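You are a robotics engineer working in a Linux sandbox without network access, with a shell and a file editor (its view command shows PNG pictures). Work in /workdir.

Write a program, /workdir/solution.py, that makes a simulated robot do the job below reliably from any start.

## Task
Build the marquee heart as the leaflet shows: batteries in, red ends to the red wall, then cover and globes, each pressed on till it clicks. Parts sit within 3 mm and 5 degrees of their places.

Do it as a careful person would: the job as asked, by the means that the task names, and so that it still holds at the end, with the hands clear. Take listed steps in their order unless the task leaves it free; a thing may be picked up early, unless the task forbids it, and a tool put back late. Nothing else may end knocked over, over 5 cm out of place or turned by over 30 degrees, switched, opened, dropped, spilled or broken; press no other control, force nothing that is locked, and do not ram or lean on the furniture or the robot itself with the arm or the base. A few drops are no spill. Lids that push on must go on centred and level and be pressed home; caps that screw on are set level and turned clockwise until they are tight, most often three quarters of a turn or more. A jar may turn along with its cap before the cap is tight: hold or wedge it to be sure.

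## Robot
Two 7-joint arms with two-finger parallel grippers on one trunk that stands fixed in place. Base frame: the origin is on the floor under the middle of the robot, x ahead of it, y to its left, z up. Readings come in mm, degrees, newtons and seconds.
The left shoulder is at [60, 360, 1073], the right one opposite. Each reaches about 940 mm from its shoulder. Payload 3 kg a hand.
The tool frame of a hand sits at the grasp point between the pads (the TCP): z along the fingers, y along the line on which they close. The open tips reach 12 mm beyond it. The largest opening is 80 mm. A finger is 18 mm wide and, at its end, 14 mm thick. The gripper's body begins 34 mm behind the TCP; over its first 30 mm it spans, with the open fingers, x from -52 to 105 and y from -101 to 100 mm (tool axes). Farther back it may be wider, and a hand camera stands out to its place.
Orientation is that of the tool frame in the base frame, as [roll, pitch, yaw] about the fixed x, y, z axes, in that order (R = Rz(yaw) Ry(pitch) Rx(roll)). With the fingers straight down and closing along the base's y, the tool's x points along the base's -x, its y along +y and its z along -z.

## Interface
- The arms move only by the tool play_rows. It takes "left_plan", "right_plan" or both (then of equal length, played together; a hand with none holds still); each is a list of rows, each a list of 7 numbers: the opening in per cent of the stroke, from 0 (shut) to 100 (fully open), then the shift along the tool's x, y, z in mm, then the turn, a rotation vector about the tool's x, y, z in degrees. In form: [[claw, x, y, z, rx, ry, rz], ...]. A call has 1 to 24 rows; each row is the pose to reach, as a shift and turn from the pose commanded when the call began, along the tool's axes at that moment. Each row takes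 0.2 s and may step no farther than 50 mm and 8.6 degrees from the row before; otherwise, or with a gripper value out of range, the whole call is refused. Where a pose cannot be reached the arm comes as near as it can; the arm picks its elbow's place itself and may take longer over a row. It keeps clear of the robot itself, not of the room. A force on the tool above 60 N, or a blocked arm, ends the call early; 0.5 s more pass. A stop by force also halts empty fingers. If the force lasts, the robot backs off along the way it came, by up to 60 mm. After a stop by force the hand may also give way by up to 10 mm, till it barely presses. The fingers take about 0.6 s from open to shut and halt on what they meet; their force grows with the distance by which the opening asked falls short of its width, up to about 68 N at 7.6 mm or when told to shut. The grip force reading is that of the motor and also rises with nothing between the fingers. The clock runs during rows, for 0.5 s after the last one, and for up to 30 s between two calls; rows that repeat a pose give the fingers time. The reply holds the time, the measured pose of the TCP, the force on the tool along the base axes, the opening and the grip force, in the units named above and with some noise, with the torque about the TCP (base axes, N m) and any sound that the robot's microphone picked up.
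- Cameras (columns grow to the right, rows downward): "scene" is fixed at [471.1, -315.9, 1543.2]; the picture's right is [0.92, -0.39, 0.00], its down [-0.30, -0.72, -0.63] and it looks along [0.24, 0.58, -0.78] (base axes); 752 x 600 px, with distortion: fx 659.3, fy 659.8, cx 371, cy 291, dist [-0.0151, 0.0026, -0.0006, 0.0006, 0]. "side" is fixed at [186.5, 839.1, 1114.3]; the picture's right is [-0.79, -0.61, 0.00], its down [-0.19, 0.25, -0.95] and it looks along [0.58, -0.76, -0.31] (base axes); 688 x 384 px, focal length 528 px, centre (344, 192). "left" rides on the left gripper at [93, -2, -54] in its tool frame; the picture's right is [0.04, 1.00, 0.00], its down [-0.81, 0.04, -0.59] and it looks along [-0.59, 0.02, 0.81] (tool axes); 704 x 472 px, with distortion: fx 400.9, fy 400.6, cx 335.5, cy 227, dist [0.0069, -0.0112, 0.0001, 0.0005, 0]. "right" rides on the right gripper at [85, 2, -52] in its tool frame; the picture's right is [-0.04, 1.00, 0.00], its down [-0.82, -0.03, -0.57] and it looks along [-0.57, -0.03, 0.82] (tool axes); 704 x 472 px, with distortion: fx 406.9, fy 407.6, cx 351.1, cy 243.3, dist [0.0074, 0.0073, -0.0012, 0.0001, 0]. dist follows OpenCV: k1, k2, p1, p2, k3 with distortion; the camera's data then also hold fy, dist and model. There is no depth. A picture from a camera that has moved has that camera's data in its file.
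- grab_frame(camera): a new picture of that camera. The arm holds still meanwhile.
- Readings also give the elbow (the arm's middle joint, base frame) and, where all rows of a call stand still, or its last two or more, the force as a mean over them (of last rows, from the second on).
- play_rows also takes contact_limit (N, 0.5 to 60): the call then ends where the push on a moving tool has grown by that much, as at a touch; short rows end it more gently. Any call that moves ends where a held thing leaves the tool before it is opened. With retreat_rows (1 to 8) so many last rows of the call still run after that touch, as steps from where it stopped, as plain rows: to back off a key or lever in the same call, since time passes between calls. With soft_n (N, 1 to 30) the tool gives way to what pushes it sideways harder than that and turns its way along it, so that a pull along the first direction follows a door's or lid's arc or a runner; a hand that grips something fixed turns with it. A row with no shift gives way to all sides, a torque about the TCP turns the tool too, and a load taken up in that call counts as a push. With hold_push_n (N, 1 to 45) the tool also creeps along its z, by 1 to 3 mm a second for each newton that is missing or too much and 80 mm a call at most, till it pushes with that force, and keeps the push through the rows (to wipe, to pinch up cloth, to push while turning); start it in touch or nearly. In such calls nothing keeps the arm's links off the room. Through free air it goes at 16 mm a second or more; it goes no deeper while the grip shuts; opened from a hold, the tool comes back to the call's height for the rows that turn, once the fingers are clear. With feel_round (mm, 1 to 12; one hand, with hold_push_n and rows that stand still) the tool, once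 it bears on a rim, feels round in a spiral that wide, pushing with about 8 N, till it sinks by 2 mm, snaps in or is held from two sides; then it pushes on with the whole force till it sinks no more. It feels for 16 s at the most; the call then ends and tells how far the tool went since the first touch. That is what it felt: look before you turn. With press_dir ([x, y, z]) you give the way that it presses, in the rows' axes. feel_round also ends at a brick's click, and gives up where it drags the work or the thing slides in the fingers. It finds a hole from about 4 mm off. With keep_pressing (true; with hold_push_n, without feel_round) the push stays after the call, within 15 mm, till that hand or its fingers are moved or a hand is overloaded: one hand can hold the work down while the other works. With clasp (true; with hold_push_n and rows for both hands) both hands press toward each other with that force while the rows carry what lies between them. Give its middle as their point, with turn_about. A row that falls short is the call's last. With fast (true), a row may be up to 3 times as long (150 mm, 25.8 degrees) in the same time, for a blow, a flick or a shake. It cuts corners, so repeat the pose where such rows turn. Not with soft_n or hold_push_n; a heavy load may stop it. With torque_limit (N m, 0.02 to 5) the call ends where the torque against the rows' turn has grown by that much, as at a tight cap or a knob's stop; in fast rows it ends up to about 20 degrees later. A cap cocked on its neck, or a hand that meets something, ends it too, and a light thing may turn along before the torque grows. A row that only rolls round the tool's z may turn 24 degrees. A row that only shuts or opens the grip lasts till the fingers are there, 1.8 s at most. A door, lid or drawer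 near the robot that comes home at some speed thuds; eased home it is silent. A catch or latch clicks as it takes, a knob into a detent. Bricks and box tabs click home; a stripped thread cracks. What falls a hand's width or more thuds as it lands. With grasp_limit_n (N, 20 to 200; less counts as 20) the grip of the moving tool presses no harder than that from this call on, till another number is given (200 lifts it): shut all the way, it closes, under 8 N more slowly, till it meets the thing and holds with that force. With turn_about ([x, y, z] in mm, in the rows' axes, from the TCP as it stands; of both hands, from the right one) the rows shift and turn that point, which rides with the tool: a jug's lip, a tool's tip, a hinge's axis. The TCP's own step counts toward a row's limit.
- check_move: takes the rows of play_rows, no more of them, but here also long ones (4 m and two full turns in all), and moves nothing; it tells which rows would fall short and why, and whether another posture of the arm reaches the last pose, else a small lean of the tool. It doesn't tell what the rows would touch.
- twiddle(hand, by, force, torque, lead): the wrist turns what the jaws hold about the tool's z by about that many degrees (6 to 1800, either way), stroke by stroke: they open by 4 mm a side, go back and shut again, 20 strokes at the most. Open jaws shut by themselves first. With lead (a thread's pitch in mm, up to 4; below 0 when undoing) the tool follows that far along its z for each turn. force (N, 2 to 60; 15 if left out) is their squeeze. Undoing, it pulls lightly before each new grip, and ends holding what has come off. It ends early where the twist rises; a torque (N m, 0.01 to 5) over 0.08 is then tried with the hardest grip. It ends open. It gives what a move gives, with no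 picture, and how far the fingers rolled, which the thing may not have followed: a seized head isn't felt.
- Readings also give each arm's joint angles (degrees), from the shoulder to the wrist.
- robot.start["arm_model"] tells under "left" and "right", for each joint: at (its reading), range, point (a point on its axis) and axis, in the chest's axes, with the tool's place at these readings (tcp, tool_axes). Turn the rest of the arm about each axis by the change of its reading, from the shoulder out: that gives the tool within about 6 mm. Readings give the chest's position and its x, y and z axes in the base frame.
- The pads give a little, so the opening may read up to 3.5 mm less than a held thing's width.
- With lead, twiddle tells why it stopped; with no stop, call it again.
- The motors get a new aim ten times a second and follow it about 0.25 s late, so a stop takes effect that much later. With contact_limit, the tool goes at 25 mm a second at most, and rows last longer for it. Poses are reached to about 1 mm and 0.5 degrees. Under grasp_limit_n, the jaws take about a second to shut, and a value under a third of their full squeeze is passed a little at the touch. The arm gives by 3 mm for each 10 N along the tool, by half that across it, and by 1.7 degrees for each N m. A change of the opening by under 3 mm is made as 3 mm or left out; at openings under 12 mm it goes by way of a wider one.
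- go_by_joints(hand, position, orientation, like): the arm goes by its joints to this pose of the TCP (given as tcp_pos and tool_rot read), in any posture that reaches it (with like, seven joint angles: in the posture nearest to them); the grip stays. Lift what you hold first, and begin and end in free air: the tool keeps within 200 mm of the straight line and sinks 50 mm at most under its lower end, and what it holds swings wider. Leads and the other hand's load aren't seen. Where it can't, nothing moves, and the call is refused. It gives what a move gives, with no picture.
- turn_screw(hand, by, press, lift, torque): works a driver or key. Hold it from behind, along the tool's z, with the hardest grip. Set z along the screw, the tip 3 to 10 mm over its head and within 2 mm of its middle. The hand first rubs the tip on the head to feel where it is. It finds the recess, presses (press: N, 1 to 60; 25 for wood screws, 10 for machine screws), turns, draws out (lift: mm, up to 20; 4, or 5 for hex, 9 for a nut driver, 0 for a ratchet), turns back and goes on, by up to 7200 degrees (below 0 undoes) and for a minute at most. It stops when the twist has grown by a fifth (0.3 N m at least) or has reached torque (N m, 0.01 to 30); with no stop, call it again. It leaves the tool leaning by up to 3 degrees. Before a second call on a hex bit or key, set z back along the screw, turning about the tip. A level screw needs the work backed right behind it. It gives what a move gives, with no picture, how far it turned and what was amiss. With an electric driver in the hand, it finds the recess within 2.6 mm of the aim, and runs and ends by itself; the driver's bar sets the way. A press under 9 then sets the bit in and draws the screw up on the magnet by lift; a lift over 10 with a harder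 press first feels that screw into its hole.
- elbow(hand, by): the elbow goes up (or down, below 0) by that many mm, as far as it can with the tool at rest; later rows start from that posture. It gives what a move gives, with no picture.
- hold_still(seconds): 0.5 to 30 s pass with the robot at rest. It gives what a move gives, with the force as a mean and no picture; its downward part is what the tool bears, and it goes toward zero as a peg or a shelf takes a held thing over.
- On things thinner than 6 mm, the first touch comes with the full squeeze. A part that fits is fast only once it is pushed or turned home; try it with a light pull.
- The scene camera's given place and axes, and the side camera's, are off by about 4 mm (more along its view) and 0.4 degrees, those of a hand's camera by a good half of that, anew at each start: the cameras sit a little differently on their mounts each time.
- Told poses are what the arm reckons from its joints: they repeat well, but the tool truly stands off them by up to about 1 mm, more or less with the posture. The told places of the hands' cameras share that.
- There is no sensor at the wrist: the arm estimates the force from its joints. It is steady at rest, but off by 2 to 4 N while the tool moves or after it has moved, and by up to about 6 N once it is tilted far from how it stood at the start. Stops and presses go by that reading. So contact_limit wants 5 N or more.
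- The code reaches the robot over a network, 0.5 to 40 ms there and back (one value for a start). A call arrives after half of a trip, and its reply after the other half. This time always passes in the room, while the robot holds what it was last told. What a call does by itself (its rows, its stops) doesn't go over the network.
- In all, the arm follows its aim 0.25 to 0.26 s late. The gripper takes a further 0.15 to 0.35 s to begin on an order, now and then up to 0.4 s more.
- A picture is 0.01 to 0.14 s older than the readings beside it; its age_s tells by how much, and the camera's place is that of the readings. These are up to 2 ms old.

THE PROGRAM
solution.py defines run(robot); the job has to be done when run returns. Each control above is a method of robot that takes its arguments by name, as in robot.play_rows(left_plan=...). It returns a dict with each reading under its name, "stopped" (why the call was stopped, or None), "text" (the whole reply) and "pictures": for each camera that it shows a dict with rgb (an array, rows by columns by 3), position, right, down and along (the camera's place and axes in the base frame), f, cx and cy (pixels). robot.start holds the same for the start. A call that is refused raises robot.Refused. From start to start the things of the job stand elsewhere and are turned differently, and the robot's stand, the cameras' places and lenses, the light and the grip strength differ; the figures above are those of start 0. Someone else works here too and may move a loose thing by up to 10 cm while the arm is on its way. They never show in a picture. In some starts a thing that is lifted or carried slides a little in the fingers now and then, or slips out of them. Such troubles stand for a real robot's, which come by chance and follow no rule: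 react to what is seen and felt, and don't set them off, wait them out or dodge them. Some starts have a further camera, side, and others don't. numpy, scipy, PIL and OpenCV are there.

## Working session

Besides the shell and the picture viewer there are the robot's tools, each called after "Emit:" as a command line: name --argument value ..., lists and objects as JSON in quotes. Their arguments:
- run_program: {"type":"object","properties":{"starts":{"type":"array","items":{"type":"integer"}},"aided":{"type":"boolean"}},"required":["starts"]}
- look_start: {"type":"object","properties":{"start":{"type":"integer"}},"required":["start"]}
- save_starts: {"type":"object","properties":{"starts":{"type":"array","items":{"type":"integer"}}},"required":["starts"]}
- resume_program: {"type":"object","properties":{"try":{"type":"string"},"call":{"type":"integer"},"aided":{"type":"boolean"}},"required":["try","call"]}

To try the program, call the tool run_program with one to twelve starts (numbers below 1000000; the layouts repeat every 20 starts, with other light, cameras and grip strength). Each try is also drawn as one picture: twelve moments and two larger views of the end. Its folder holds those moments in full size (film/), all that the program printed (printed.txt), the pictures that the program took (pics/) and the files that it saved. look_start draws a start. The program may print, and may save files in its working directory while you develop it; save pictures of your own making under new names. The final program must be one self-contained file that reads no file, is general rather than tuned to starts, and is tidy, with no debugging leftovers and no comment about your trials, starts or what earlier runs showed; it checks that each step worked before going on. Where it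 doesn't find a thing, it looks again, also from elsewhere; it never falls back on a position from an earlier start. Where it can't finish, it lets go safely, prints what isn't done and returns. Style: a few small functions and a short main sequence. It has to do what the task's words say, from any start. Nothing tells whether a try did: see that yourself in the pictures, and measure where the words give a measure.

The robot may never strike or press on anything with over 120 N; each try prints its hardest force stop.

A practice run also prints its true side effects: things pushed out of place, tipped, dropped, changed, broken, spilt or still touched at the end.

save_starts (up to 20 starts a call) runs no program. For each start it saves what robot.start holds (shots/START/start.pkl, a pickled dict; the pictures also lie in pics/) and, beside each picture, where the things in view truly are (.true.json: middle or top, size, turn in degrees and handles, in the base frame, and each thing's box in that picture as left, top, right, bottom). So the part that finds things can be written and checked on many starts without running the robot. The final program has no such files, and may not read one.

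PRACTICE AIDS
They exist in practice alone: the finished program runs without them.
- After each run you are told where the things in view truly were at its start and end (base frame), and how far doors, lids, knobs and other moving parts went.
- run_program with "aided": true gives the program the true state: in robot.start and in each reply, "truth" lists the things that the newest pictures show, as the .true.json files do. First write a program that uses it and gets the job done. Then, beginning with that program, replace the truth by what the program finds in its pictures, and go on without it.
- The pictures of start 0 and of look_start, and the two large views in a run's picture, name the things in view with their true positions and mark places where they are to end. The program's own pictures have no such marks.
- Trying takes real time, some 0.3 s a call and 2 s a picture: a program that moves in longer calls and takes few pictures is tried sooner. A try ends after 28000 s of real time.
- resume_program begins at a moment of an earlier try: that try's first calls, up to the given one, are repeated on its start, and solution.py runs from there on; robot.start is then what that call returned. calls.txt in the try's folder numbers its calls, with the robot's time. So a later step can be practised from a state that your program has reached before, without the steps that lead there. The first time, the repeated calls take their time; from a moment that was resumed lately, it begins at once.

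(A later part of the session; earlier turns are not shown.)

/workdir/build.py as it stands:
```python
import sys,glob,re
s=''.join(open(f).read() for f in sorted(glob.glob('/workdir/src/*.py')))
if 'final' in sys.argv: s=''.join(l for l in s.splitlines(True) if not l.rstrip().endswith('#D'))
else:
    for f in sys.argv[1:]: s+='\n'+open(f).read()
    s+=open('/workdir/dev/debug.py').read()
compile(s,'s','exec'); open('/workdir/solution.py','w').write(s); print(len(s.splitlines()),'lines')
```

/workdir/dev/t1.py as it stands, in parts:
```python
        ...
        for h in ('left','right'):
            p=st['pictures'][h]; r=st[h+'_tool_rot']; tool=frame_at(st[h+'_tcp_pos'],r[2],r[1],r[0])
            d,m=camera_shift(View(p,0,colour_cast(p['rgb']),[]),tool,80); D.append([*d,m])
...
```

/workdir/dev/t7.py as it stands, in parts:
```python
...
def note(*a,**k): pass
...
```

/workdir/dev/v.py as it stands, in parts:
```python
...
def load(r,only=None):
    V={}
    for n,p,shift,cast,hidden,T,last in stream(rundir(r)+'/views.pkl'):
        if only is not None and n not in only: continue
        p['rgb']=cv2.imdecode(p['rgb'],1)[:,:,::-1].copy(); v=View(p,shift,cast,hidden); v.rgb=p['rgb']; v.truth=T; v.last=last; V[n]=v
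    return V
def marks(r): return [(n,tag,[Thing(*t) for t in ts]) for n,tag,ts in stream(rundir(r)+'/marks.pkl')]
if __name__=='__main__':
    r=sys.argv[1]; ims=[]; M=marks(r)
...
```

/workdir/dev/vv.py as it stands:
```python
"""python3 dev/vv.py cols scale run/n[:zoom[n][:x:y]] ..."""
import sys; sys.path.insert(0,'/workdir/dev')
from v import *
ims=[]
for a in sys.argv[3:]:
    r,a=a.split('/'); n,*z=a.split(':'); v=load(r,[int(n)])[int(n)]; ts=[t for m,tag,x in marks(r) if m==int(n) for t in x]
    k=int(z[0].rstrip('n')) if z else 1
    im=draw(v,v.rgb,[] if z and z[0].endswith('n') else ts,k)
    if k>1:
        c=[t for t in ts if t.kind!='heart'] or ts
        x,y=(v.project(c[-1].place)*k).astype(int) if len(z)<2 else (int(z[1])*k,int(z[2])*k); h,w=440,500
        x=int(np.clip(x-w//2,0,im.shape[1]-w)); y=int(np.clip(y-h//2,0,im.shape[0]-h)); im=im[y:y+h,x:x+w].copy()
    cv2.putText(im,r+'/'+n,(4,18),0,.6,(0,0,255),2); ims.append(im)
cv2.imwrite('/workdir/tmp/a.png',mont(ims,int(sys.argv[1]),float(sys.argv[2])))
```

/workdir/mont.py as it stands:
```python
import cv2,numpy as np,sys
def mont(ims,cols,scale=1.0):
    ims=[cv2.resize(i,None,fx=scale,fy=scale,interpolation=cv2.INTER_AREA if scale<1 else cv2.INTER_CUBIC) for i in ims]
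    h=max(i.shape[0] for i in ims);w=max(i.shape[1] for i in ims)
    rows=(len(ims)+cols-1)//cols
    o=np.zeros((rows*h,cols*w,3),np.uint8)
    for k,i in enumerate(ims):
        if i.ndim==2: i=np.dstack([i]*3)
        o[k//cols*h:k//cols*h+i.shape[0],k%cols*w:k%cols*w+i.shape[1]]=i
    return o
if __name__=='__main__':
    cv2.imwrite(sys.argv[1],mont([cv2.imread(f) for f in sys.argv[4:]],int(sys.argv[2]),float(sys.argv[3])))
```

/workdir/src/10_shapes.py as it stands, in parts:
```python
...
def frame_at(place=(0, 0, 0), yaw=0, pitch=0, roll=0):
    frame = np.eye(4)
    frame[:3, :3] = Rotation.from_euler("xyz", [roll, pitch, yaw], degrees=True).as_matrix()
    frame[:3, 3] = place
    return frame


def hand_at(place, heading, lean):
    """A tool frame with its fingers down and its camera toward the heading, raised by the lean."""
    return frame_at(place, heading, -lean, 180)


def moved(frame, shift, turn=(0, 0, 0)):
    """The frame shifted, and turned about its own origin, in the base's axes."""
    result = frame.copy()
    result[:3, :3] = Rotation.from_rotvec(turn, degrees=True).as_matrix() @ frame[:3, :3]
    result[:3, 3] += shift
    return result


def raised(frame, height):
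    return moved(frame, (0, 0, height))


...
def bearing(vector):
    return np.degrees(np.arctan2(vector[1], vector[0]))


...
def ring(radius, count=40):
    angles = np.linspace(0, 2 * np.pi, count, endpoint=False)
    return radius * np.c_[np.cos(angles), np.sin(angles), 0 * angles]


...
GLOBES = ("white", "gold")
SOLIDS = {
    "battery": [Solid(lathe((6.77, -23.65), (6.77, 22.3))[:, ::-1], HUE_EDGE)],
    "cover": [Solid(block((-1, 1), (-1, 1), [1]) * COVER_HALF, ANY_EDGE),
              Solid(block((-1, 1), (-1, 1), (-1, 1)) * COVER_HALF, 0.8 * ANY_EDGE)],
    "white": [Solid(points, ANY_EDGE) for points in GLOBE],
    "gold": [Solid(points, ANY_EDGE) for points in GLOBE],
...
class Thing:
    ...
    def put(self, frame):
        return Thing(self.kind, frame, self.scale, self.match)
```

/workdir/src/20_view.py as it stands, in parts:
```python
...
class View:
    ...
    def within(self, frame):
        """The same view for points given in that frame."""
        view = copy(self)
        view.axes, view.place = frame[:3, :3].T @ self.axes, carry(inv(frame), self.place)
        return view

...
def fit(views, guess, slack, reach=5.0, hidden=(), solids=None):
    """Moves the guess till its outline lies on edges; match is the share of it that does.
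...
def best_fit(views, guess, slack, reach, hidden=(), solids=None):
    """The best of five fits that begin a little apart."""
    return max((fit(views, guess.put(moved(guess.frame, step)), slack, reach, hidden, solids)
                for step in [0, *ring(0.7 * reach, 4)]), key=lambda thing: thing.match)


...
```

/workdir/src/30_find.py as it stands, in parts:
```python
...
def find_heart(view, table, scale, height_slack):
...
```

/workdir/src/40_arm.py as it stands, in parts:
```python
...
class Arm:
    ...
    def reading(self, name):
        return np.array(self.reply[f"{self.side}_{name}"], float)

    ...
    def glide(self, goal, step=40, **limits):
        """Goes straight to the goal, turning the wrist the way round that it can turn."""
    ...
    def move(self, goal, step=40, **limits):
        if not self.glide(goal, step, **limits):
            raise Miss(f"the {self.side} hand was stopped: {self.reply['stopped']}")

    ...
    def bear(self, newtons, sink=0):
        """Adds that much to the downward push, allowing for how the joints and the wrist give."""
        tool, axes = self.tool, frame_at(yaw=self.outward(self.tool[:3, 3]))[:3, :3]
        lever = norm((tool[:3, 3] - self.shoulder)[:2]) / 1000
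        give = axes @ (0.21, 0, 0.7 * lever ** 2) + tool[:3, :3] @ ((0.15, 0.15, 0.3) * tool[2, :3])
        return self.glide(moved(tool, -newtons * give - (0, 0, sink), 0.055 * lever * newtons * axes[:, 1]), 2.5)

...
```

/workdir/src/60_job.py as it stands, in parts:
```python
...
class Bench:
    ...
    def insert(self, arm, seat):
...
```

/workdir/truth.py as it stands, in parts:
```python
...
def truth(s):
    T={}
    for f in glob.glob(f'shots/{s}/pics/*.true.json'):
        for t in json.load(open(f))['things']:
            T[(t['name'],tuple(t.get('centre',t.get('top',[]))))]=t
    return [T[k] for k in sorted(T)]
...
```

```bash
cd /workdir && cat > dev/m5.py <<'EOF'
def run(robot):
    bench = Bench(robot)
    arm = bench.arms[0]
    for heading, lean, roll in [(180,0,0),(180,-6,0),(180,-12,0),(180,-18,0),(180,-24,0),(180,-30,0),(180,0,0),(180,12,0),(180,24,0),(180,36,0),(180,0,10),(180,0,-10)]:
        tool = hand_at((500, 400, 790), heading, lean) @ frame_at(roll=roll)
        arm.move(tool)
        rest = arm.push
        arm.glide(raised(tool, -60), 4, contact_limit=8)
        arm.bear(6)
        note("touch", lean, roll, "%.2f" % arm.tool[2, 3], arm.reading("tool_rot"), arm.push - rest, arm.reading("grip_width"))
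        arm.opening = 0
        arm.move(raised(arm.tool, 30))
EOF
python3 build.py dev/m5.py
```

```text
947 lines
```

Emit:
resume_program --try "010_start128" --call 1

```text
start 128: the program ran to its end; ended at 76 s after 48 calls; force stops 0; side effects: none; picture: runs/011_start128/film.png
truly, at the start (base frame, mm): 
truly, at the end (base frame, mm):
```

```bash
cd /workdir && cat $(ls -d runs/* | tail -1)/notes.txt
```

```text
c3 t8 touch 0 0 727.40 [180.0 0.00 -180.0] -0.50 80.0
c7 t15 touch -6 0 727.80 [179.9 5.8 179.9] 1.40 0.00
c11 t21 touch -12 0 727.20 [-179.9 12.1 -180.0] -1.6 0.00
c15 t27 touch -18 0 727.80 [-180.0 17.9 -179.6] 0.50 0.00
c19 t33 touch -24 0 727.70 [179.9 24.1 179.7] 1.20 0.00
c23 t36 touch -30 0 774.10 [179.8 27.4 179.7] 1.00 0.00
c27 t43 touch 0 0 727.70 [-179.9 -0.20 -179.9] 0.80 0.00
c31 t49 touch 12 0 727.50 [-180.0 -11.9 -179.9] 1.30 0.00
c35 t56 touch 24 0 726.80 [179.7 -24.5 -179.7] 3.5 0.00
c39 t62 touch 36 0 733.30 [-179.8 -35.9 179.6] 5.1 0.00
c43 t69 touch 0 10 727.50 [-170.0 -0.10 -180.0] 2.0 0.00
c47 t75 touch 0 -10 728.40 [170.0 0.20 179.9] 0.80 0.00
c48 t76 end cpu 0.37
```

```bash
cd /workdir && grep -E 'measured|survey' runs/010_start128/notes.txt | cut -c1-700 | sed -n '1p;$p'; python3 dev/v.py 010_start128 2 0.7 7 10
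```

```text
c20 t25 measured heart[710.4 142.6 738.5] y-127.2 m0.93 s1.041 #8 #9
c20 t25 survey white[724.4 -67.7 770.8] y-0.0 m1.00 white[736.2 297.1 771.9] y-0.0 m1.00 gold[796.4 310.2 767.8] y0.0 m1.00 gold[784.3 370.1 767.7] y0.0 m1.00 gold[724.1 357.9 768.6] y0.0 m1.00 white[656.5 -121.6 769.9] y-0.0 m1.00 white[717.3 -128.2 770.5] y0.0 m0.97 gold[663.4 -61.7 768.3] y-0.0 m0.90 battery[600.6 354.0 753.4] y103.0 m0.86 battery[641.2 363.2 753.4] y103.0 m0.86 cover[587.3 -118.8 750.1] y79.8 m0.84 #7
```

View /workdir/tmp/a.png

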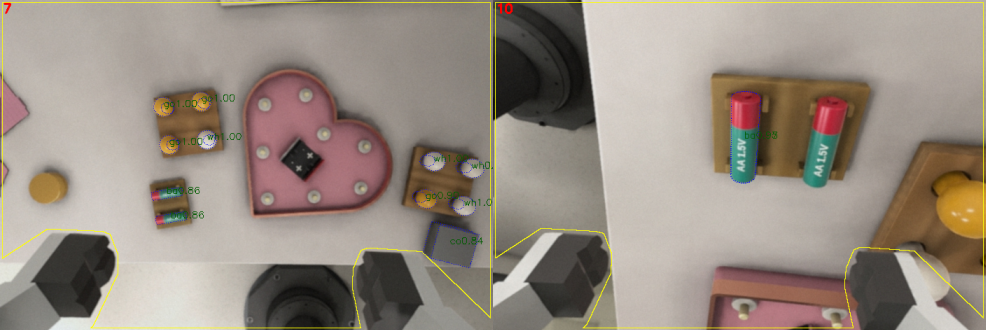

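```bash
cd /workdir && sed -i 's/(500, 400, 790)/(590, 520, 790)/; s/(180,/(0,/g' dev/m5.py && sed -i 's/    for heading, lean, roll in/    arm.move(hand_at((590, 520, 900), 0, 0))\n    for heading, lean, roll in/' dev/m5.py && sed -i 's/(0,-6,0),(0,-12,0),(0,-18,0),(0,-24,0),(0,-30,0),(0,0,0),(0,12,0),(0,24,0),(0,36,0)/(0,0,0),(0,6,0),(0,12,0),(0,18,0),(0,24,0),(0,30,0),(0,36,0),(0,-12,0)/' dev/m5.py && python3 build.py dev/m5.py
```

```text
948 lines
```

Emit:
resume_program --try "010_start128" --call 1

```text
start 128: the program ran to its end; ended at 72 s after 46 calls; force stops 0; side effects: none; picture: runs/012_start128/film.png
truly, at the start (base frame, mm): 
truly, at the end (base frame, mm):
```

```bash
cd /workdir && cat $(ls -d runs/* | tail -1)/notes.txt
```

```text
c5 t13 touch 0 0 750.30 [180.0 -0.10 0.40] 6.3 79.8
c9 t19 touch 0 0 750.30 [180.0 0.00 0.10] 6.0 0.00
c13 t24 touch 6 0 751.10 [-179.9 -6.3 -0.30] 5.9 0.00
c17 t30 touch 12 0 751.80 [-179.9 -12.3 0.00] 5.7 0.00
c21 t35 touch 18 0 752.40 [-180.0 -17.8 0.00] 5.7 0.00
c25 t41 touch 24 0 752.80 [-179.8 -23.9 -0.10] 6.9 0.00
c29 t47 touch 30 0 752.90 [179.9 -30.4 0.10] 7.5 0.00
c33 t53 touch 36 0 753.00 [-179.8 -36.2 -0.10] 5.5 0.00
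c37 t60 touch -12 0 751.70 [180.0 12.1 0.10] 7.4 0.00
c41 t65 touch 0 10 752.10 [-170.1 0.00 0.20] 6.0 0.00
c45 t71 touch 0 -10 752.50 [170.3 0.10 -0.10] 6.2 0.00
c46 t72 end cpu 0.34
```

```bash
cd /workdir && awk '/== white globe 3/,/== white globe 4/' runs/010_start117/notes.txt | cut -c1-230; awk '/== cover/,/== white globe 1/' runs/010_start115/notes.txt | cut -c1-230
```

```text
c219 t267 == white globe 3 right 0.09 [[12.2 432.4] [20.3 650.8]] 24.0
c221 t269 near white[631.4 -388.1 769.4] y-0.0 m1.00 #36
c223 t270 pick white[631.4 -387.8 769.1] y-0.0 m1.00 29.7 #36 #37
c227 t276 width 26.8 29.7
c232 t281 held [-0.48 0.18 6.9] [-0.31 0.18 1.08] white[842.9 -201.5 822.7] y6.1 m0.79 free -2.3 0.80 26.8 #38
c232 t281 heart heart[787.2 -177.1 738.8] y-113.9 m0.97 s1.036 [-0.45 -0.29 0.46] #38
c234 t282 held [-0.40 -0.38 7.0] [0.08 -0.56 0.15] white[843.0 -201.4 794.2] y6.6 m0.79 free -4.5 0.96 26.8 #39
c234 t282 heart heart[787.5 -177.0 738.7] y-113.9 m0.99 s1.036 [0.30 0.17 -0.08] #39
c237 t285 goal [840.4 -201.5 785.4]
c242 t291 press 10.6/1 10.6/8 10.6/16 10.6/21 NOCLICK eased 0.10 [0.50 0.40]
c245 t295 goal [837.5 -200.6 806.0]
c255 t307 press 2.2/3 2.1/9 2.0/14 1.8/20 1.6/27 0.7/37 snap eased 3.7 [0.90 0.50]
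c258 t310 heart heart[788.5 -177.1 738.5] y-113.8 m0.98 s1.036 [1.03 -0.19 -0.24] #40
c258 t310 after snap white[843.6 -201.5 778.6] y-113.8 m1.00 [-0.40 0.10 0.00] #40
c258 t310 == white globe 4 right 7.9 [[-2.0 698.9] [-2.9 679.8]] 30.0
c84 t94 == cover left 0.76 [[-6.5 646.3] [57.2 620.2]] 12.0
c88 t99 near cover[572.9 -213.0 760.6] y125.7 m0.93 #20
c90 t100 pick cover[572.9 -213.3 760.7] y125.7 m0.98 11.0 #20 #21
c94 t105 width 57.1 56.8
c99 t112 held [0.94 0.22 7.9] [1.06 0.22 -1.6] cover[721.4 66.0 819.3] y-146.2 m0.83 up[0.43 0.25 10.0] free 4.1 0.85 57.1 #22
c99 t112 heart heart[718.9 68.8 749.5] y-146.9 m0.96 s1.042 [-0.15 -0.02 0.36] #22
c103 t114 held [1.6 -0.19 9.0] [0.64 -0.42 1.03] cover[720.7 66.1 796.6] y-146.6 m0.66 free 0.33 0.67 57.1 #23
c103 t114 heart heart[719.2 68.6 749.2] y-146.8 m0.92 s1.042 [0.25 -0.16 -0.25] #23
c105 t116 goal [718.3 63.7 781.0]
c112 t125 press 15.1/-2 12.6/5 5.0/0 2.5/5 2.2/15 2.2/19 NOCLICK eased 0.20 [-3.2 2.5]
c115 t129 goal [718.9 64.3 796.2]
c124 t139 press 4.1/4 3.8/13 3.7/18 3.1/24 2.4/31 snap eased 2.7 [0.10 -0.70]
c127 t142 heart heart[715.8 69.4 749.6] y-147.0 m0.96 s1.042 [-3.4 0.80 0.38] #24
c127 t142 after snap cover[717.6 66.3 772.9] y-147.0 m0.97 [-0.07 -0.25 0.00] #24
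c127 t142 == white globe 1 right 0.18 [[13.9 567.1] [21.4 639.0]] 24.0
```

```bash
cd /workdir && python3 dev/vv.py 3 0.9 010_start117/37:2 010_start117/38:2 010_start117/39:2 010_start115/21:2 010_start115/22:2 010_start115/23:2; grep -E '^c(22[4-9]|23[0-9]) ' runs/010_start117/moves.txt | cut -c1-200
```

```text
c224 t272.1 r 1 [47.1 -0.00 0.00 0.00 0.00 0.00 0.00]  -> [629.3 -387.4 802.3] [-179.8 -24.0 -15.1] [0.80 -1.10 -0.30] 37.5 j7 -130.2  
c225 t273.8 r 6 [47.1 -11.5 -0.08 25.9 -0.16 -0.00 -0.09] {'contact_limit': 12} -> [629.3 -387.3 773.3] [179.8 -24.2 -14.9] [-0.70 0.20 -1.20] 37.5 j7 -128.8  
c226 t274.5 r 1 [47.1 0.30 -0.07 -0.61 0.16 -0.20 0.09]  -> [629.4 -386.9 774.5] [-179.8 -23.9 -15.1] [1.20 -0.60 -0.80] 37.5 j7 -128.9  
c227 t275.7 r 1 [0.00 0.00 -0.00 -0.00 0.00 0.00 0.00]  -> [629.4 -387.0 774.5] [-179.8 -23.9 -15.1] [1.20 -0.80 -1.9] 26.8 j7 -128.9  
c228 t276.8 r 3 [0.00 8.1 -0.06 -18.3 0.00 0.00 0.00]  -> [629.6 -387.0 794.1] [-179.8 -23.9 -15.1] [0.50 0.70 -1.00] 26.8 j7 -129.3  
c229 t277.9 r 3 [0.00 20.0 -0.16 -45.0 0.00 0.00 0.00]  -> [630.1 -387.8 843.2] [-179.8 -23.9 -15.1] [0.20 -1.10 -3.0] 26.8 j7 -135.8  
c230 t280.1 r 8 [0.00 141.7 -235.1 63.4 2.5 -0.02 -5.7]  -> [841.3 -200.5 843.3] [-179.8 -23.8 -9.0] [1.9 -0.20 -1.30] 26.8 j7 -140.5  
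c231 t280.8 r 1 [0.00 -6.1 0.53 13.1 0.06 0.10 -0.14]  -> [840.6 -201.0 829.2] [-179.8 -23.9 -9.0] [-0.20 -0.30 0.10] 26.8 j7 -141.1  
c233 t282.0 r 2 [0.00 -11.3 0.28 25.0 0.06 -0.00 -0.14]  -> [840.5 -201.4 800.8] [-179.8 -23.8 -8.5] [0.00 0.00 -0.90] 26.8 j7 -140.8  
c235 t283.1 r 1 [0.00 -1.26 0.12 2.7 -0.14 0.10 0.32]  -> [840.9 -201.6 798.3] [-179.9 -23.7 -9.0] [0.60 -2.2 -0.20] 26.8 j7 -140.2  
c236 t283.8 r 1 [0.00 -0.64 -0.03 0.23 0.16 0.20 -0.14]  -> [840.8 -201.6 798.1] [-179.6 -24.2 -9.1] [-0.70 -0.90 -0.40] 26.8 j7 -139.8  
c237 t284.6 r 1 [0.00 -0.47 -0.04 0.09 -0.10 -0.30 -0.23]  -> [839.6 -201.3 797.3] [-179.8 -23.7 -8.5] [2.1 -0.30 -3.0] 26.8 j7 -140.7  
c238 t286.1 r 6 [0.00 -4.0 0.11 11.2 -0.14 0.20 0.32] {'contact_limit': 10} -> [840.0 -201.5 796.0] [180.0 -24.1 -8.8] [-1.00 -1.00 -1.6] 26.8 j7 -139.7 stopped in row 5 (right hand): the force on the
c239 t287.3 r 3 [0.00 -3.0 0.51 4.2 -0.10 -0.29 -0.04]  -> [839.7 -201.6 796.0] [180.0 -24.2 -8.8] [-0.80 -1.5 4.9] 26.8 j7 -139.7  
```

View /workdir/tmp/a.png

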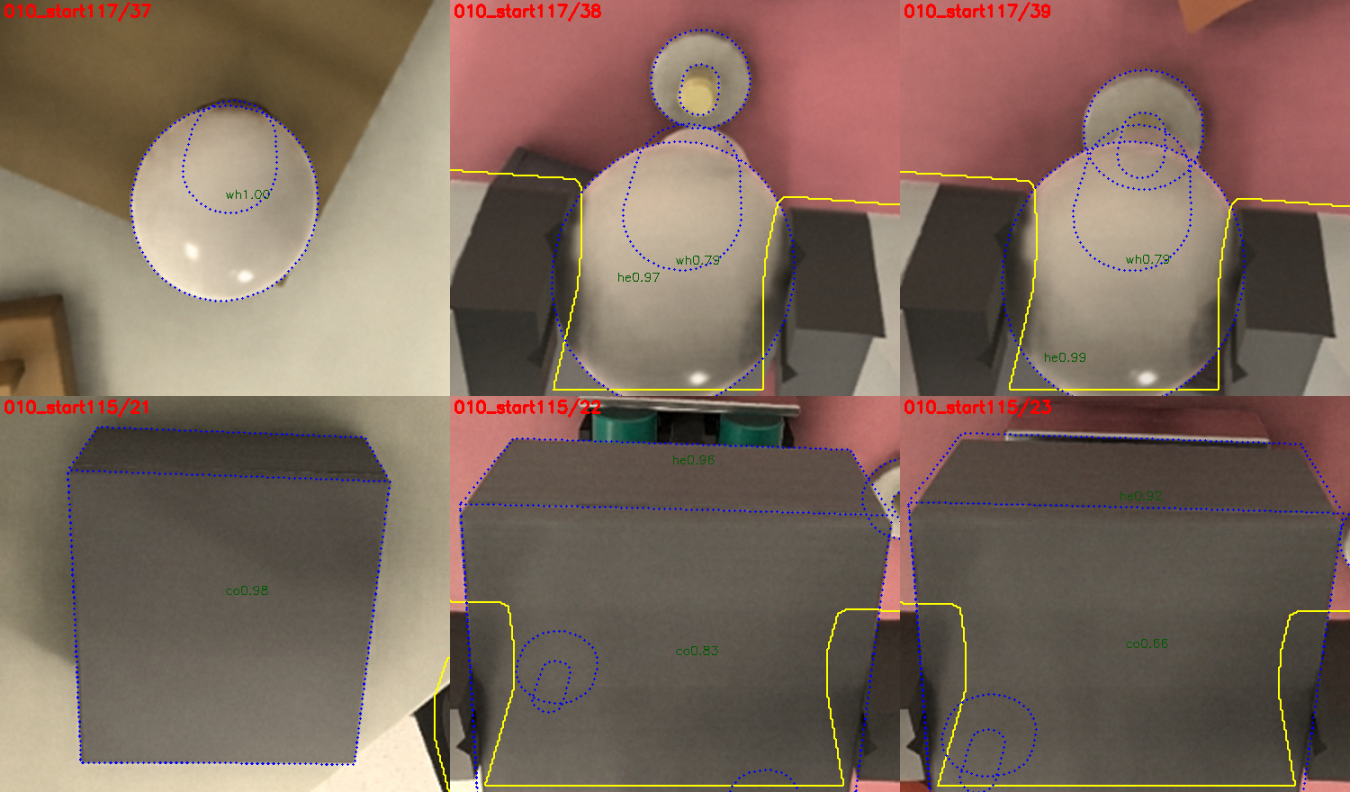

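```bash
cd /workdir && cat > dev/t12.py <<'EOF'
"""in-hand pose statistics"""
import sys; sys.path.insert(0,'dev')
from v import *
from multiprocessing import Pool
def tool_of(v):
    ts=[frame_at(v.last[h+'_tcp_pos'],*v.last[h+'_tool_rot'][::-1]) for h in ('left','right')]
    return min(ts,key=lambda t:norm(t[:3,3]-v.place))
def cases(r):
    M=marks(r); H=[(n,ts[0]) for n,tag,ts in M if tag=='held']; V=load(r,[n for n,_ in H]); P=[(n,ts[0]) for n,tag,ts in M if tag=='pick']
    for (n,t),(m,u) in zip(H[::2],H[1::2]):
        vs=[V[n].within(tool_of(V[n])),V[m].within(tool_of(V[m]))]; tool=tool_of(V[n])
        up=t.put(inv(tool)@frame_at(t.place,bearing(t.frame[:,0])))
        yield n,vs,up,np.degrees(np.arcsin(tool[2,0]))
def work(r):
    out=[]
    for n,vs,up,lean in cases(r):
        if up.kind not in GLOBES: continue
        ball=best_fit(vs,up,(3,1,3,0,0,0,0),2,solids=SOLIDS[up.kind][:1])
        res=[]
        for views in (vs[:1],vs[1:],vs):
            f=max((fit(views,ball.put(moved(ball.frame,0,ball.frame[:3,:3]@turn)),(.3,.3,.3,5,5,5,0),1.2) for turn in [np.zeros(3),*ring(6,6)]),key=lambda t:t.match)
            ax=(frame_at(pitch=lean)[:3,:3]@f.frame[:3,2]); res.append([*np.degrees(ax[:2]),f.match])
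        tight=fit(vs,ball,(.3,.3,.3,0,0,0,0),1).match
        out.append((r,n,up.kind,lean,ball.place,np.array(res),tight))
    return out
RUNS=[d.split('/')[-1] for d in sorted(glob.glob('runs/00[89]_*')+glob.glob('runs/010_*'))]
if __name__=='__main__':
    O=sum(Pool(4).map(work,RUNS),[]); pickle.dump(O,open('tmp/t12.pkl','wb'))
    A=np.array([o[5][2] for o in O]); print(len(O),'median',np.median(A,0),'mad',np.median(abs(A-np.median(A,0)),0)*1.48, 'place',np.mean([o[4] for o in O],0),np.std([o[4] for o in O],0))
    for o in O:
        if norm(o[5][2,:2])>3.5 or norm(o[4]-(0,0,5.6))>2.2: print(o[0][4:],o[1],o[2],'l%.0f'%o[3],o[4],*[x*(1,1,10) for x in o[5]],'%.2f'%o[6])
EOF
nproc; time python3 dev/t12.py
```

```text
2
146 median [-0.8  0.2  0.9] mad [0.5 0.5 0.1] place [-1.1 -0.   6.4] [1.1 0.2 1. ]
start1 32 white l24 [-2.5 -0.2  7.1] [-1.1  0.4  9.7] [-1.2  0.   9.3] [-1.2  0.2  9.3] 0.90
start1 37 white l24 [-1.6  0.   7.2] [-0.5 -0.1  9.3] [-0.2 -0.3  9.7] [-0.4 -0.5  9.1] 0.90
start1 42 white l24 [-3.1 -0.2  7.7] [-1.   0.1  9.7] [-1.5 -0.6  9.9] [-0.8 -0.6  7.9] 0.75
start1 47 gold l24 [-4.4 -0.1  8.4] [ 9.  -0.2  9.7] [9.5 5.9 9.2] [-0.8 -0.5  9.4] 0.85
start2 28 white l30 [-3.6 -0.2  9.7] [-0.3  0.  10. ] [4.5 2.7 9.8] [4.7 2.9 9.9] 0.98
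start2 43 white l24 [-2.1  0.1  6.7] [-0.4 -0.1  9.2] [-0.8  0.4  9. ] [-0.6  0.1  8.5] 0.86
start2 48 gold l24 [-2.9  0.2  7.4] [-0.8  0.6  9.3] [-0.9  0.1  8.8] [-1.   0.3  9.5] 0.92
start2 53 gold l24 [-2.7 -0.1  7.5] [-2.1 -0.5  9.1] [-1.1  0.7  9.7] [-1.3  0.4  9.5] 0.79
start2 63 gold l24 [-2.4  0.2  6.7] [-1.2  0.4  9.8] [-1.   0.   9.5] [-1.1  0.1  9.6] 0.88
start3 33 white l24 [-2.5 -0.1  7.2] [-1.   0.3  9.8] [-0.7  0.3 10. ] [-0.8  0.1  9.8] 0.95
start3 43 white l24 [-2.6  0.1  8.6] [-0.3  0.1  9.5] [-0.2 -0.   9.1] [0.  0.4 9.1] 0.94
start3 48 white l24 [-2.6 -0.3  7.4] [-1.6  0.3  9.3] [-0.8  0.3  8.5] [-1.1  0.1  8.8] 0.84
start3 53 gold l24 [-2.8 -0.2  6.6] [-1.2  0.4  9.8] [-1.5 -0.  10. ] [-1.3  0.2  9.4] 0.86
start3 58 gold l24 [-1.6 -0.3  7.4] [-0.7 -0.3  9.5] [-1.  -0.3  9.9] [-0.6 -0.7  8.5] 0.82
start5 28 white l24 [-2.4  0.2  7.1] [-0.7 -0.2 10. ] [-0.3 -0.2 10. ] [-0.4 -0.   9.4] 0.94
start5 33 white l24 [-2.4 -0.1  7.2] [-0.9 -0.4 10. ] [-0.7 -0.   9.8] [-0.6 -0.6  9.4] 0.83
start5 43 white l30 [-1.8 -0.   7.6] [3.3 6.1 9. ] [-0.3  0.4  9.4] [-0.5  0.2  9.3] 0.91
start5 48 gold l24 [-1.6  0.2  8. ] [-0.6 -0.3 10. ] [-0.3 -0.3 10. ] [-0.4 -0.2  9.8] 0.97
start6 33 white l24 [-2.1 -0.4  7.7] [-1.3 -0.4  9.7] [-1.6 -0.8  8.2] [-1.4 -0.6  9. ] 0.81
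start6 43 white l24 [-2.4  0.1  7.1] [-0.4 -0.1 10. ] [-0.4  0.   7.9] [-1.3  0.   8.3] 0.73
start6 48 gold l24 [-2.  -0.1  7.1] [-1.  -1.3  9.7] [-0.7 -0.9  9.3] [-1.1 -1.4  9.2] 0.79
start6 58 gold l30 [-4.  -0.  10.5] [-1.2  0.5 10. ] [0.6 5.8 9.8] [2.7 3.2 9.7] 0.89
start100 47 gold l31 [-2.  -0.1  7.1] [-0.6  0.9  9.5] [-0.9 -0.4  9. ] [-1.  -0.4  9. ] 0.85
start100 52 gold l24 [-2.  -0.   6.8] [-0.6 -0.1  9.7] [-1.6  0.4  8.9] [-1.5  0.3  9.4] 0.83
start107 27 white l24 [1.1 0.  6.3] [-2.3 -7.2  9.9] [-2.2 -7.1  9.7] [-2.3 -7.2  9.9] 0.77
start107 52 gold l30 [-3.1 -0.   9. ] [-1.4 -0.6  9.2] [-1.1 -0.2  9.5] [-1.1 -0.5  9.2] 0.87
start107 57 gold l30 [-2.1  0.2  7.7] [-1.5 -0.1 10. ] [-1.4 -0.2 10. ] [-1.5 -0.  10. ] 0.78
start107 62 gold l24 [-3.7  0.1  8.1] [-1.1  0.  10. ] [-1.3 -0.3  9.8] [-1.2 -0.2  9.9] 0.86
start109 38 white l24 [-1.1  0.2  6.5] [-3.1  3.3  8.7] [-3.3  3.6  8.3] [-3.6  3.4  7.8] 0.62
start109 58 gold l24 [-1.6  0.1  8.3] [-1.9  2.8 10. ] [-2.2  2.8 10. ] [-2.2  2.8 10. ] 0.83
start110 58 gold l30 [-2.5  0.1  6.8] [5.1 0.8 9.3] [-1.5 -0.1 10. ] [-1.4 -0.   9.6] 0.82
start112 28 white l24 [0.1 0.3 5.9] [-0.6  0.5  9.7] [8.7 2.7 9.6] [ 7.2 -4.3  9. ] 0.91
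start112 48 gold l24 [-1.3 -0.1  7.4] [-1.   0.6  9.7] [-1.   0.4 10. ] [ 5.3 -8.1  9.8] 0.89
start114 53 gold l24 [-5.9  0.4  9.7] [-1.3  0.2  9.3] [-1.6  0.3  8.7] [-1.4  0.3  8.7] 0.72
start115 62 gold l24 [-2.5  0.1  6.8] [-1.   0.8  9.8] [-0.8  0.9  9.4] [-1.   0.9  9.5] 0.91
start117 38 white l24 [-0.6 -0.3  7.2] [ 1.2 -4.5  9.8] [ 1.4 -4.5 10. ] [ 1.7 -5.4  8.1] 0.61
start117 43 white l30 [-0.6  0.   6.3] [-0.8 -0.4 10. ] [1.1 5.6 9.8] [0.  6.5 9.9] 0.94
start118 28 white l30 [-1.5 -0.5  7.4] [-0.3 -0.5 10. ] [2.5 6.2 9.5] [-0.2 -1.1  8.7] 0.86
start118 48 gold l30 [-2.  -0.1  7.2] [-1.2  0.4  9.8] [-0.7  0.2 10. ] [-0.7  0.1  8.5] 0.83
start128 52 gold l24 [-1.8 -0.3  7.1] [-1.5  0.6  9.7] [-1.6  0.4  9.7] [-1.7  0.2  8. ] 0.63
start131 53 gold l24 [-2.2 -0.1  6.2] [-1.3 -0.6  9.8] [-2.7 -0.3  9.2] [8.  0.9 7.6] 0.68
start131 58 gold l24 [-3.6  0.   7.7] [-3.1 -1.7  8.8] [-3.5 -1.6  9.3] [-3.5 -1.5  9.1] 0.70
start133 53 gold l24 [-2.9 -0.1  8.1] [-1.   0.4 10. ] [-1.1  0.5 10. ] [-1.5  0.4  9.1] 0.78
real	0m21.258s
user	0m41.027s
sys	0m1.030s
```

```bash
cd /workdir && ls runs/010_start131 runs/010_start131/film; ls runs/010_start131/pics | head -8; ls runs/008_start0/pics | head -12; cat runs/010_start131/printed.txt | cut -c1-300 | head; cat truth.py; for d in runs/00[89]_* runs/010_*; do echo $d $(grep -o 'measured heart.* s[0-9.]*' $d/notes.txt) $(grep -o 'pick cover\S* \S* \S* \S*' $d/notes.txt); done
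```

```text
runs/010_start131:
calls.txt
film
film.png
marks.pkl
moves.txt
notes.txt
pics
printed.txt
solution.py
views.pkl

runs/010_start131/film:
00_0s.png
01_27s.png
02_55s.png
03_80s.png
04_102s.png
05_130s.png
06_155s.png
07_195s.png
08_243s.png
09_301s.png
10_372s.png
11_436s.png
000_left.json
000_left.png
000_right.json
000_right.png
000_scene.json
000_scene.png
000_side.json
000_side.png
000_left.json
000_left.png
000_right.json
000_right.png
000_scene.json
000_scene.png
000_side.json
000_side.png
005_left.json
005_left.png
007_left.json
007_left.png
import json,glob,pickle
def truth(s):
    T={}
    for f in glob.glob(f'shots/{s}/pics/*.true.json'):
        for t in json.load(open(f))['things']:
            T[(t['name'],tuple(t.get('centre',t.get('top',[]))))]=t
    return [T[k] for k in sorted(T)]
def start(s): return pickle.load(open(f'shots/{s}/start.pkl','rb'))
runs/008_start0
runs/008_start1 measured heart[727.2 126.3 744.7] y-30.6 m0.96 s1.037 pick cover[591.2 400.3 755.4] y17.9
runs/008_start2 measured heart[754.3 -218.9 741.6] y-93.0 m0.96 s1.027 pick cover[661.1 55.2 751.5] y174.4
runs/008_start3 measured heart[714.1 83.0 748.0] y-48.0 m0.96 s1.039 pick cover[699.4 -162.0 758.2] y112.2
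runs/008_start5 measured heart[740.6 -61.2 737.9] y-153.4 m0.98 s1.027 pick cover[774.5 -360.6 747.9] y109.4
runs/008_start6 measured heart[761.4 19.8 743.9] y-99.4 m0.94 s1.016 pick cover[604.3 -248.5 752.2] y110.3
runs/009_start100 measured heart[754.4 144.7 743.9] y-27.4 m0.98 s1.004 pick cover[651.0 426.8 754.2] y173.4
runs/009_start107 measured heart[772.2 122.7 733.9] y-109.9 m0.91 s1.028 pick cover[632.9 309.1 744.6] y171.8
runs/009_start108 measured heart[711.0 143.8 738.9] y-127.1 m0.74 s1.049 pick cover[586.6 -119.5 749.0] y80.2
runs/009_start109 measured heart[716.3 2.4 732.8] y-100.3 m0.94 s0.998 pick cover[645.5 -261.4 742.0] y153.0
runs/009_start110 measured heart[755.6 -39.8 746.8] y-95.5 m0.90 s1.032 pick cover[682.6 216.4 757.5] y163.0
runs/009_start111 measured heart[675.5 -103.3 738.8] y-75.0 m0.95 s0.993 pick cover[588.8 -350.5 750.4] y43.4 pick cover[588.9 -350.8 750.4] y43.3 pick cover[588.7 -350.8 750.4] y43.3
runs/009_start112 measured heart[703.9 -30.4 732.9] y-101.2 m0.97 s1.052 pick cover[604.5 214.7 744.2] y24.7
runs/009_start113 measured heart[743.8 -9.9 735.8] y-99.0 m0.94 s0.983 pick cover[543.5 -197.7 747.3] y8.7 pick cover[543.3 -198.3 747.3] y8.7 pick cover[543.4 -198.2 747.3] y8.7
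runs/010_start114 measured heart[712.2 -0.46 738.3] y-53.6 m0.96 s0.985 pick cover[613.3 -158.1 749.9] y8.2
runs/010_start115 measured heart[719.5 70.7 750.4] y-146.8 m0.98 s1.042 pick cover[572.9 -213.3 760.7] y125.7
runs/010_start116 measured heart[686.1 -54.2 737.0] y-50.8 m0.95 s0.999 pick cover[563.9 -268.4 748.1] y174.5
runs/010_start117 measured heart[782.9 -174.0 738.6] y-115.0 m0.99 s1.036 pick cover[685.3 91.4 750.3] y156.3
runs/010_start118 measured heart[697.6 -155.3 742.7] y-146.0 m0.95 s1.029 pick cover[543.9 -410.1 752.7] y161.5
runs/010_start128 measured heart[710.4 142.6 738.5] y-127.2 m0.93 s1.041 pick cover[586.7 -120.3 749.6] y79.8
runs/010_start131 measured heart[677.2 -103.4 741.9] y-75.3 m0.95 s0.988 pick cover[589.6 -350.6 751.4] y43.1
runs/010_start133 measured heart[744.8 -8.6 737.6] y-98.7 m0.79 s0.975 pick cover[543.8 -196.1 747.4] y8.9
```

```bash
cd /workdir && cut -c1-200 runs/008_start0/notes.txt | head -8; python3 - <<'EOF'
import cv2,glob,sys
sys.path.insert(0,'.')
from mont import mont
F=sorted(glob.glob('runs/008_start0/film/*'))
print(F)
cv2.imwrite('tmp/a.png',mont([cv2.resize(cv2.imread(f),(752,600)) for f in ['runs/008_start0/pics/000_scene.png',F[0],F[3],F[5],F[8],F[-1]]],3,.6))
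EOF
```

```text
c8 t10 shift left [-1.8 -0.36 4.1] [0.32 0.10 0.34] [0.97 1.00 1.05]
c14 t17 shift right [3.0 0.78 -2.4] [0.20 0.26 0.65] [1.00 1.00 1.04]
c43 t70 Traceback (most recent call last):
  File "solution.py", line 923, in run
    try: _run(_Spy(robot))
         ~~~~^^^^^^^^^^^^^
  File "solution.py", line 873, in run
    bench.survey()
['runs/008_start0/film/00_0s.png', 'runs/008_start0/film/01_5s.png', 'runs/008_start0/film/02_12s.png', 'runs/008_start0/film/03_19s.png', 'runs/008_start0/film/04_27s.png', 'runs/008_start0/film/05_34s.png', 'runs/008_start0/film/06_41s.png', 'runs/008_start0/film/07_48s.png', 'runs/008_start0/film/08_56s.png', 'runs/008_start0/film/09_63s.png', 'runs/008_start0/film/10_70s.png', 'runs/008_start0/film/11_70s.png']
```

View /workdir/tmp/a.png

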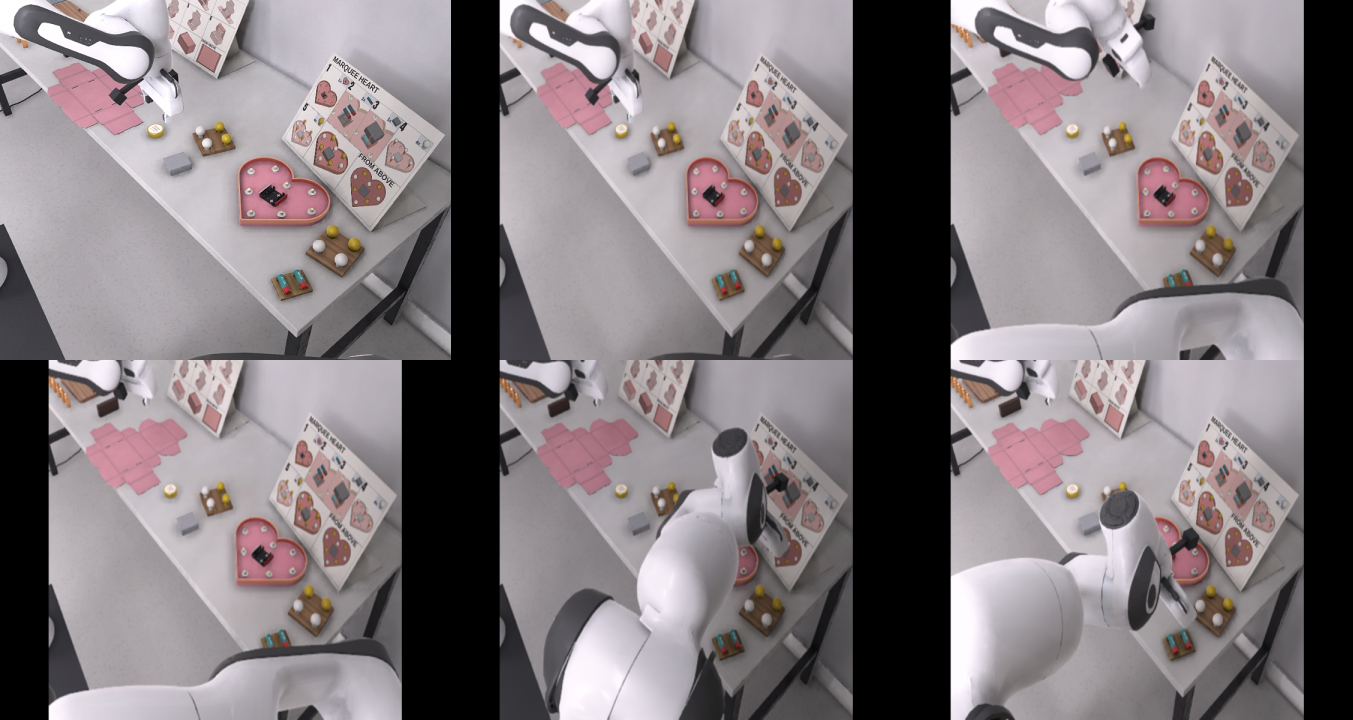

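```bash
cd /workdir && cat > tmp/q.py <<'EOF'
import sys,json; sys.path.insert(0,'dev')
from v import *
V=load('008_start0')
for n,v in V.items():
    if n<7: continue
    h=find_heart(v,740,1.0,25)
    print(n,v.place,h and (h.place,round(bearing(h.frame[:,0])),round(h.match,2)),[(t['centre'],t['yaw']) for t in v.truth if t['name'] in('marquee heart','battery cover')])
for d in ('runs/008_start0/pics','start0/pics','shots/0/pics','runs/009_start100/pics','shots/20/pics'):
    for c in ('scene','right','left'):
        j=json.load(open(glob.glob(d+f'/000_{c}.json')[0])); print(d,c,j.get('position'),j.get('f'))
EOF
python3 tmp/q.py; ls runs | head -20
```

```text
7 [ 760.9  233.5 1235.8] (array([795.8, 169.3, 770.4]), -79, np.float64(0.94)) [([652.0, 427.0, 756.0], -7.0), ([796.0, 166.0, 757.0], -79.0)]
8 [ 755.4 -230.8 1237.4] None [([652.0, 427.0, 756.0], -7.0)]
9 [ 600.9  401.2 1215. ] None [([652.0, 427.0, 756.0], -7.0)]
10 [ 594.4 -401.3 1216.3] None [([652.0, 427.0, 756.0], -7.0)]
11 [ 779.2  482.4 1166. ] (array([796.8, 181.9, 766.3]), -79, np.float64(0.95)) [([652.0, 427.0, 756.0], -7.0)]
12 [ 773.8 -483.5 1166.9] None [([652.0, 427.0, 756.0], -7.0)]
13 [ 798.8   63.5 1146.5] (array([797.4, 160.3, 765.7]), -79, np.float64(0.94)) [([652.0, 427.0, 756.0], -7.0), ([796.0, 166.0, 757.0], -79.0)]
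14 [ 795.6  -61.8 1147.8] (array([798. , 154.2, 767.3]), -79, np.float64(0.92)) [([652.0, 427.0, 756.0], -7.0), ([796.0, 166.0, 757.0], -79.0)]
15 [ 620.7  123.8 1145.2] None [([652.0, 427.0, 756.0], -7.0), ([796.0, 166.0, 757.0], -79.0)]
16 [ 614.8 -121.8 1146.9] None [([652.0, 427.0, 756.0], -7.0)]
runs/008_start0/pics scene [180.5, -530.1, 1725.2] 824.7
runs/008_start0/pics right [337.5, -570.5, 1099.8] 406.9
runs/008_start0/pics left [483.1, 349.2, 1089.5] 400.9
start0/pics scene [471.1, -315.9, 1543.2] 659.3
start0/pics right [395.7, -68.4, 1099.3] 406.9
start0/pics left [475.8, 360.8, 1089.1] 400.9
shots/0/pics scene [471.1, -315.9, 1543.2] 659.3
shots/0/pics right [395.7, -68.4, 1099.3] 406.9
shots/0/pics left [475.8, 360.8, 1089.1] 400.9
runs/009_start100/pics scene [319.2, 763.5, 2045.7] 816.5
runs/009_start100/pics right [337.8, -563.6, 1055.2] 344.7
runs/009_start100/pics left [375.8, 314.6, 1105.5] 320.0
shots/20/pics scene [296.0, 1396.9, 1651.5] 808.4
shots/20/pics right [335.4, -561.1, 1082.2] 336.5
shots/20/pics left [197.7, 709.2, 1110.9] 351.9
003_start4
004_start4
005_start40
005_start41
005_start42
005_start43
005_start44
005_start45
005_start46
005_start47
005_start48
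005_start49
006_start4
007_start4
008_start0
008_start1
008_start2
008_start3
008_start5
008_start6
```

```bash
cd /workdir && cat > tmp/q.py <<'EOF'
import sys,json,glob,numpy as np; sys.path.insert(0,'.')
from truth import truth
for d in sorted(glob.glob('runs/*')):
    s=int(d.split('start')[1])
    if s<40 and glob.glob(d+'/pics/000_scene.json'): print(d,json.load(open(d+'/pics/000_scene.json'))['position'],json.load(open(f'shots/{s}/pics/000_scene.json'))['position'])
for s in range(20):
    A,B=truth(s),truth(s+20)
    for a in A:
        c=[b for b in B if b['name']==a['name'] and 'centre' in b]
        if c and 'centre' in a:
            b=min(c,key=lambda b:np.linalg.norm(np.subtract(a['centre'],b['centre'])[:2])); d=np.linalg.norm(np.subtract(a['centre'],b['centre'])[:2])
            if d>6 and a['name'] in('marquee heart','battery cover','battery rest','sugar tin') or 6<d<120 and a['name']=='globe holder': print(s,a['name'],a['centre'],a['yaw'],b['centre'],b['yaw'])
EOF
python3 tmp/q.py
```

```text
runs/003_start4 [717.0, 747.4, 1690.5] [717.0, 747.4, 1690.5]
runs/004_start4 [717.0, 747.4, 1690.5] [717.0, 747.4, 1690.5]
runs/006_start4 [717.0, 747.4, 1690.5] [717.0, 747.4, 1690.5]
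runs/007_start4 [717.0, 747.4, 1690.5] [717.0, 747.4, 1690.5]
runs/008_start0 [180.5, -530.1, 1725.2] [471.1, -315.9, 1543.2]
runs/008_start1 [591.2, -357.1, 1633.1] [591.2, -357.1, 1633.1]
runs/008_start2 [740.7, 881.7, 1502.4] [740.7, 881.7, 1502.4]
runs/008_start3 [1160.2, -254.5, 1507.1] [1160.2, -254.5, 1507.1]
runs/008_start5 [194.0, -618.4, 1324.8] [194.0, -618.4, 1324.8]
runs/008_start6 [1035.3, -480.5, 1490.4] [1035.3, -480.5, 1490.4]
```

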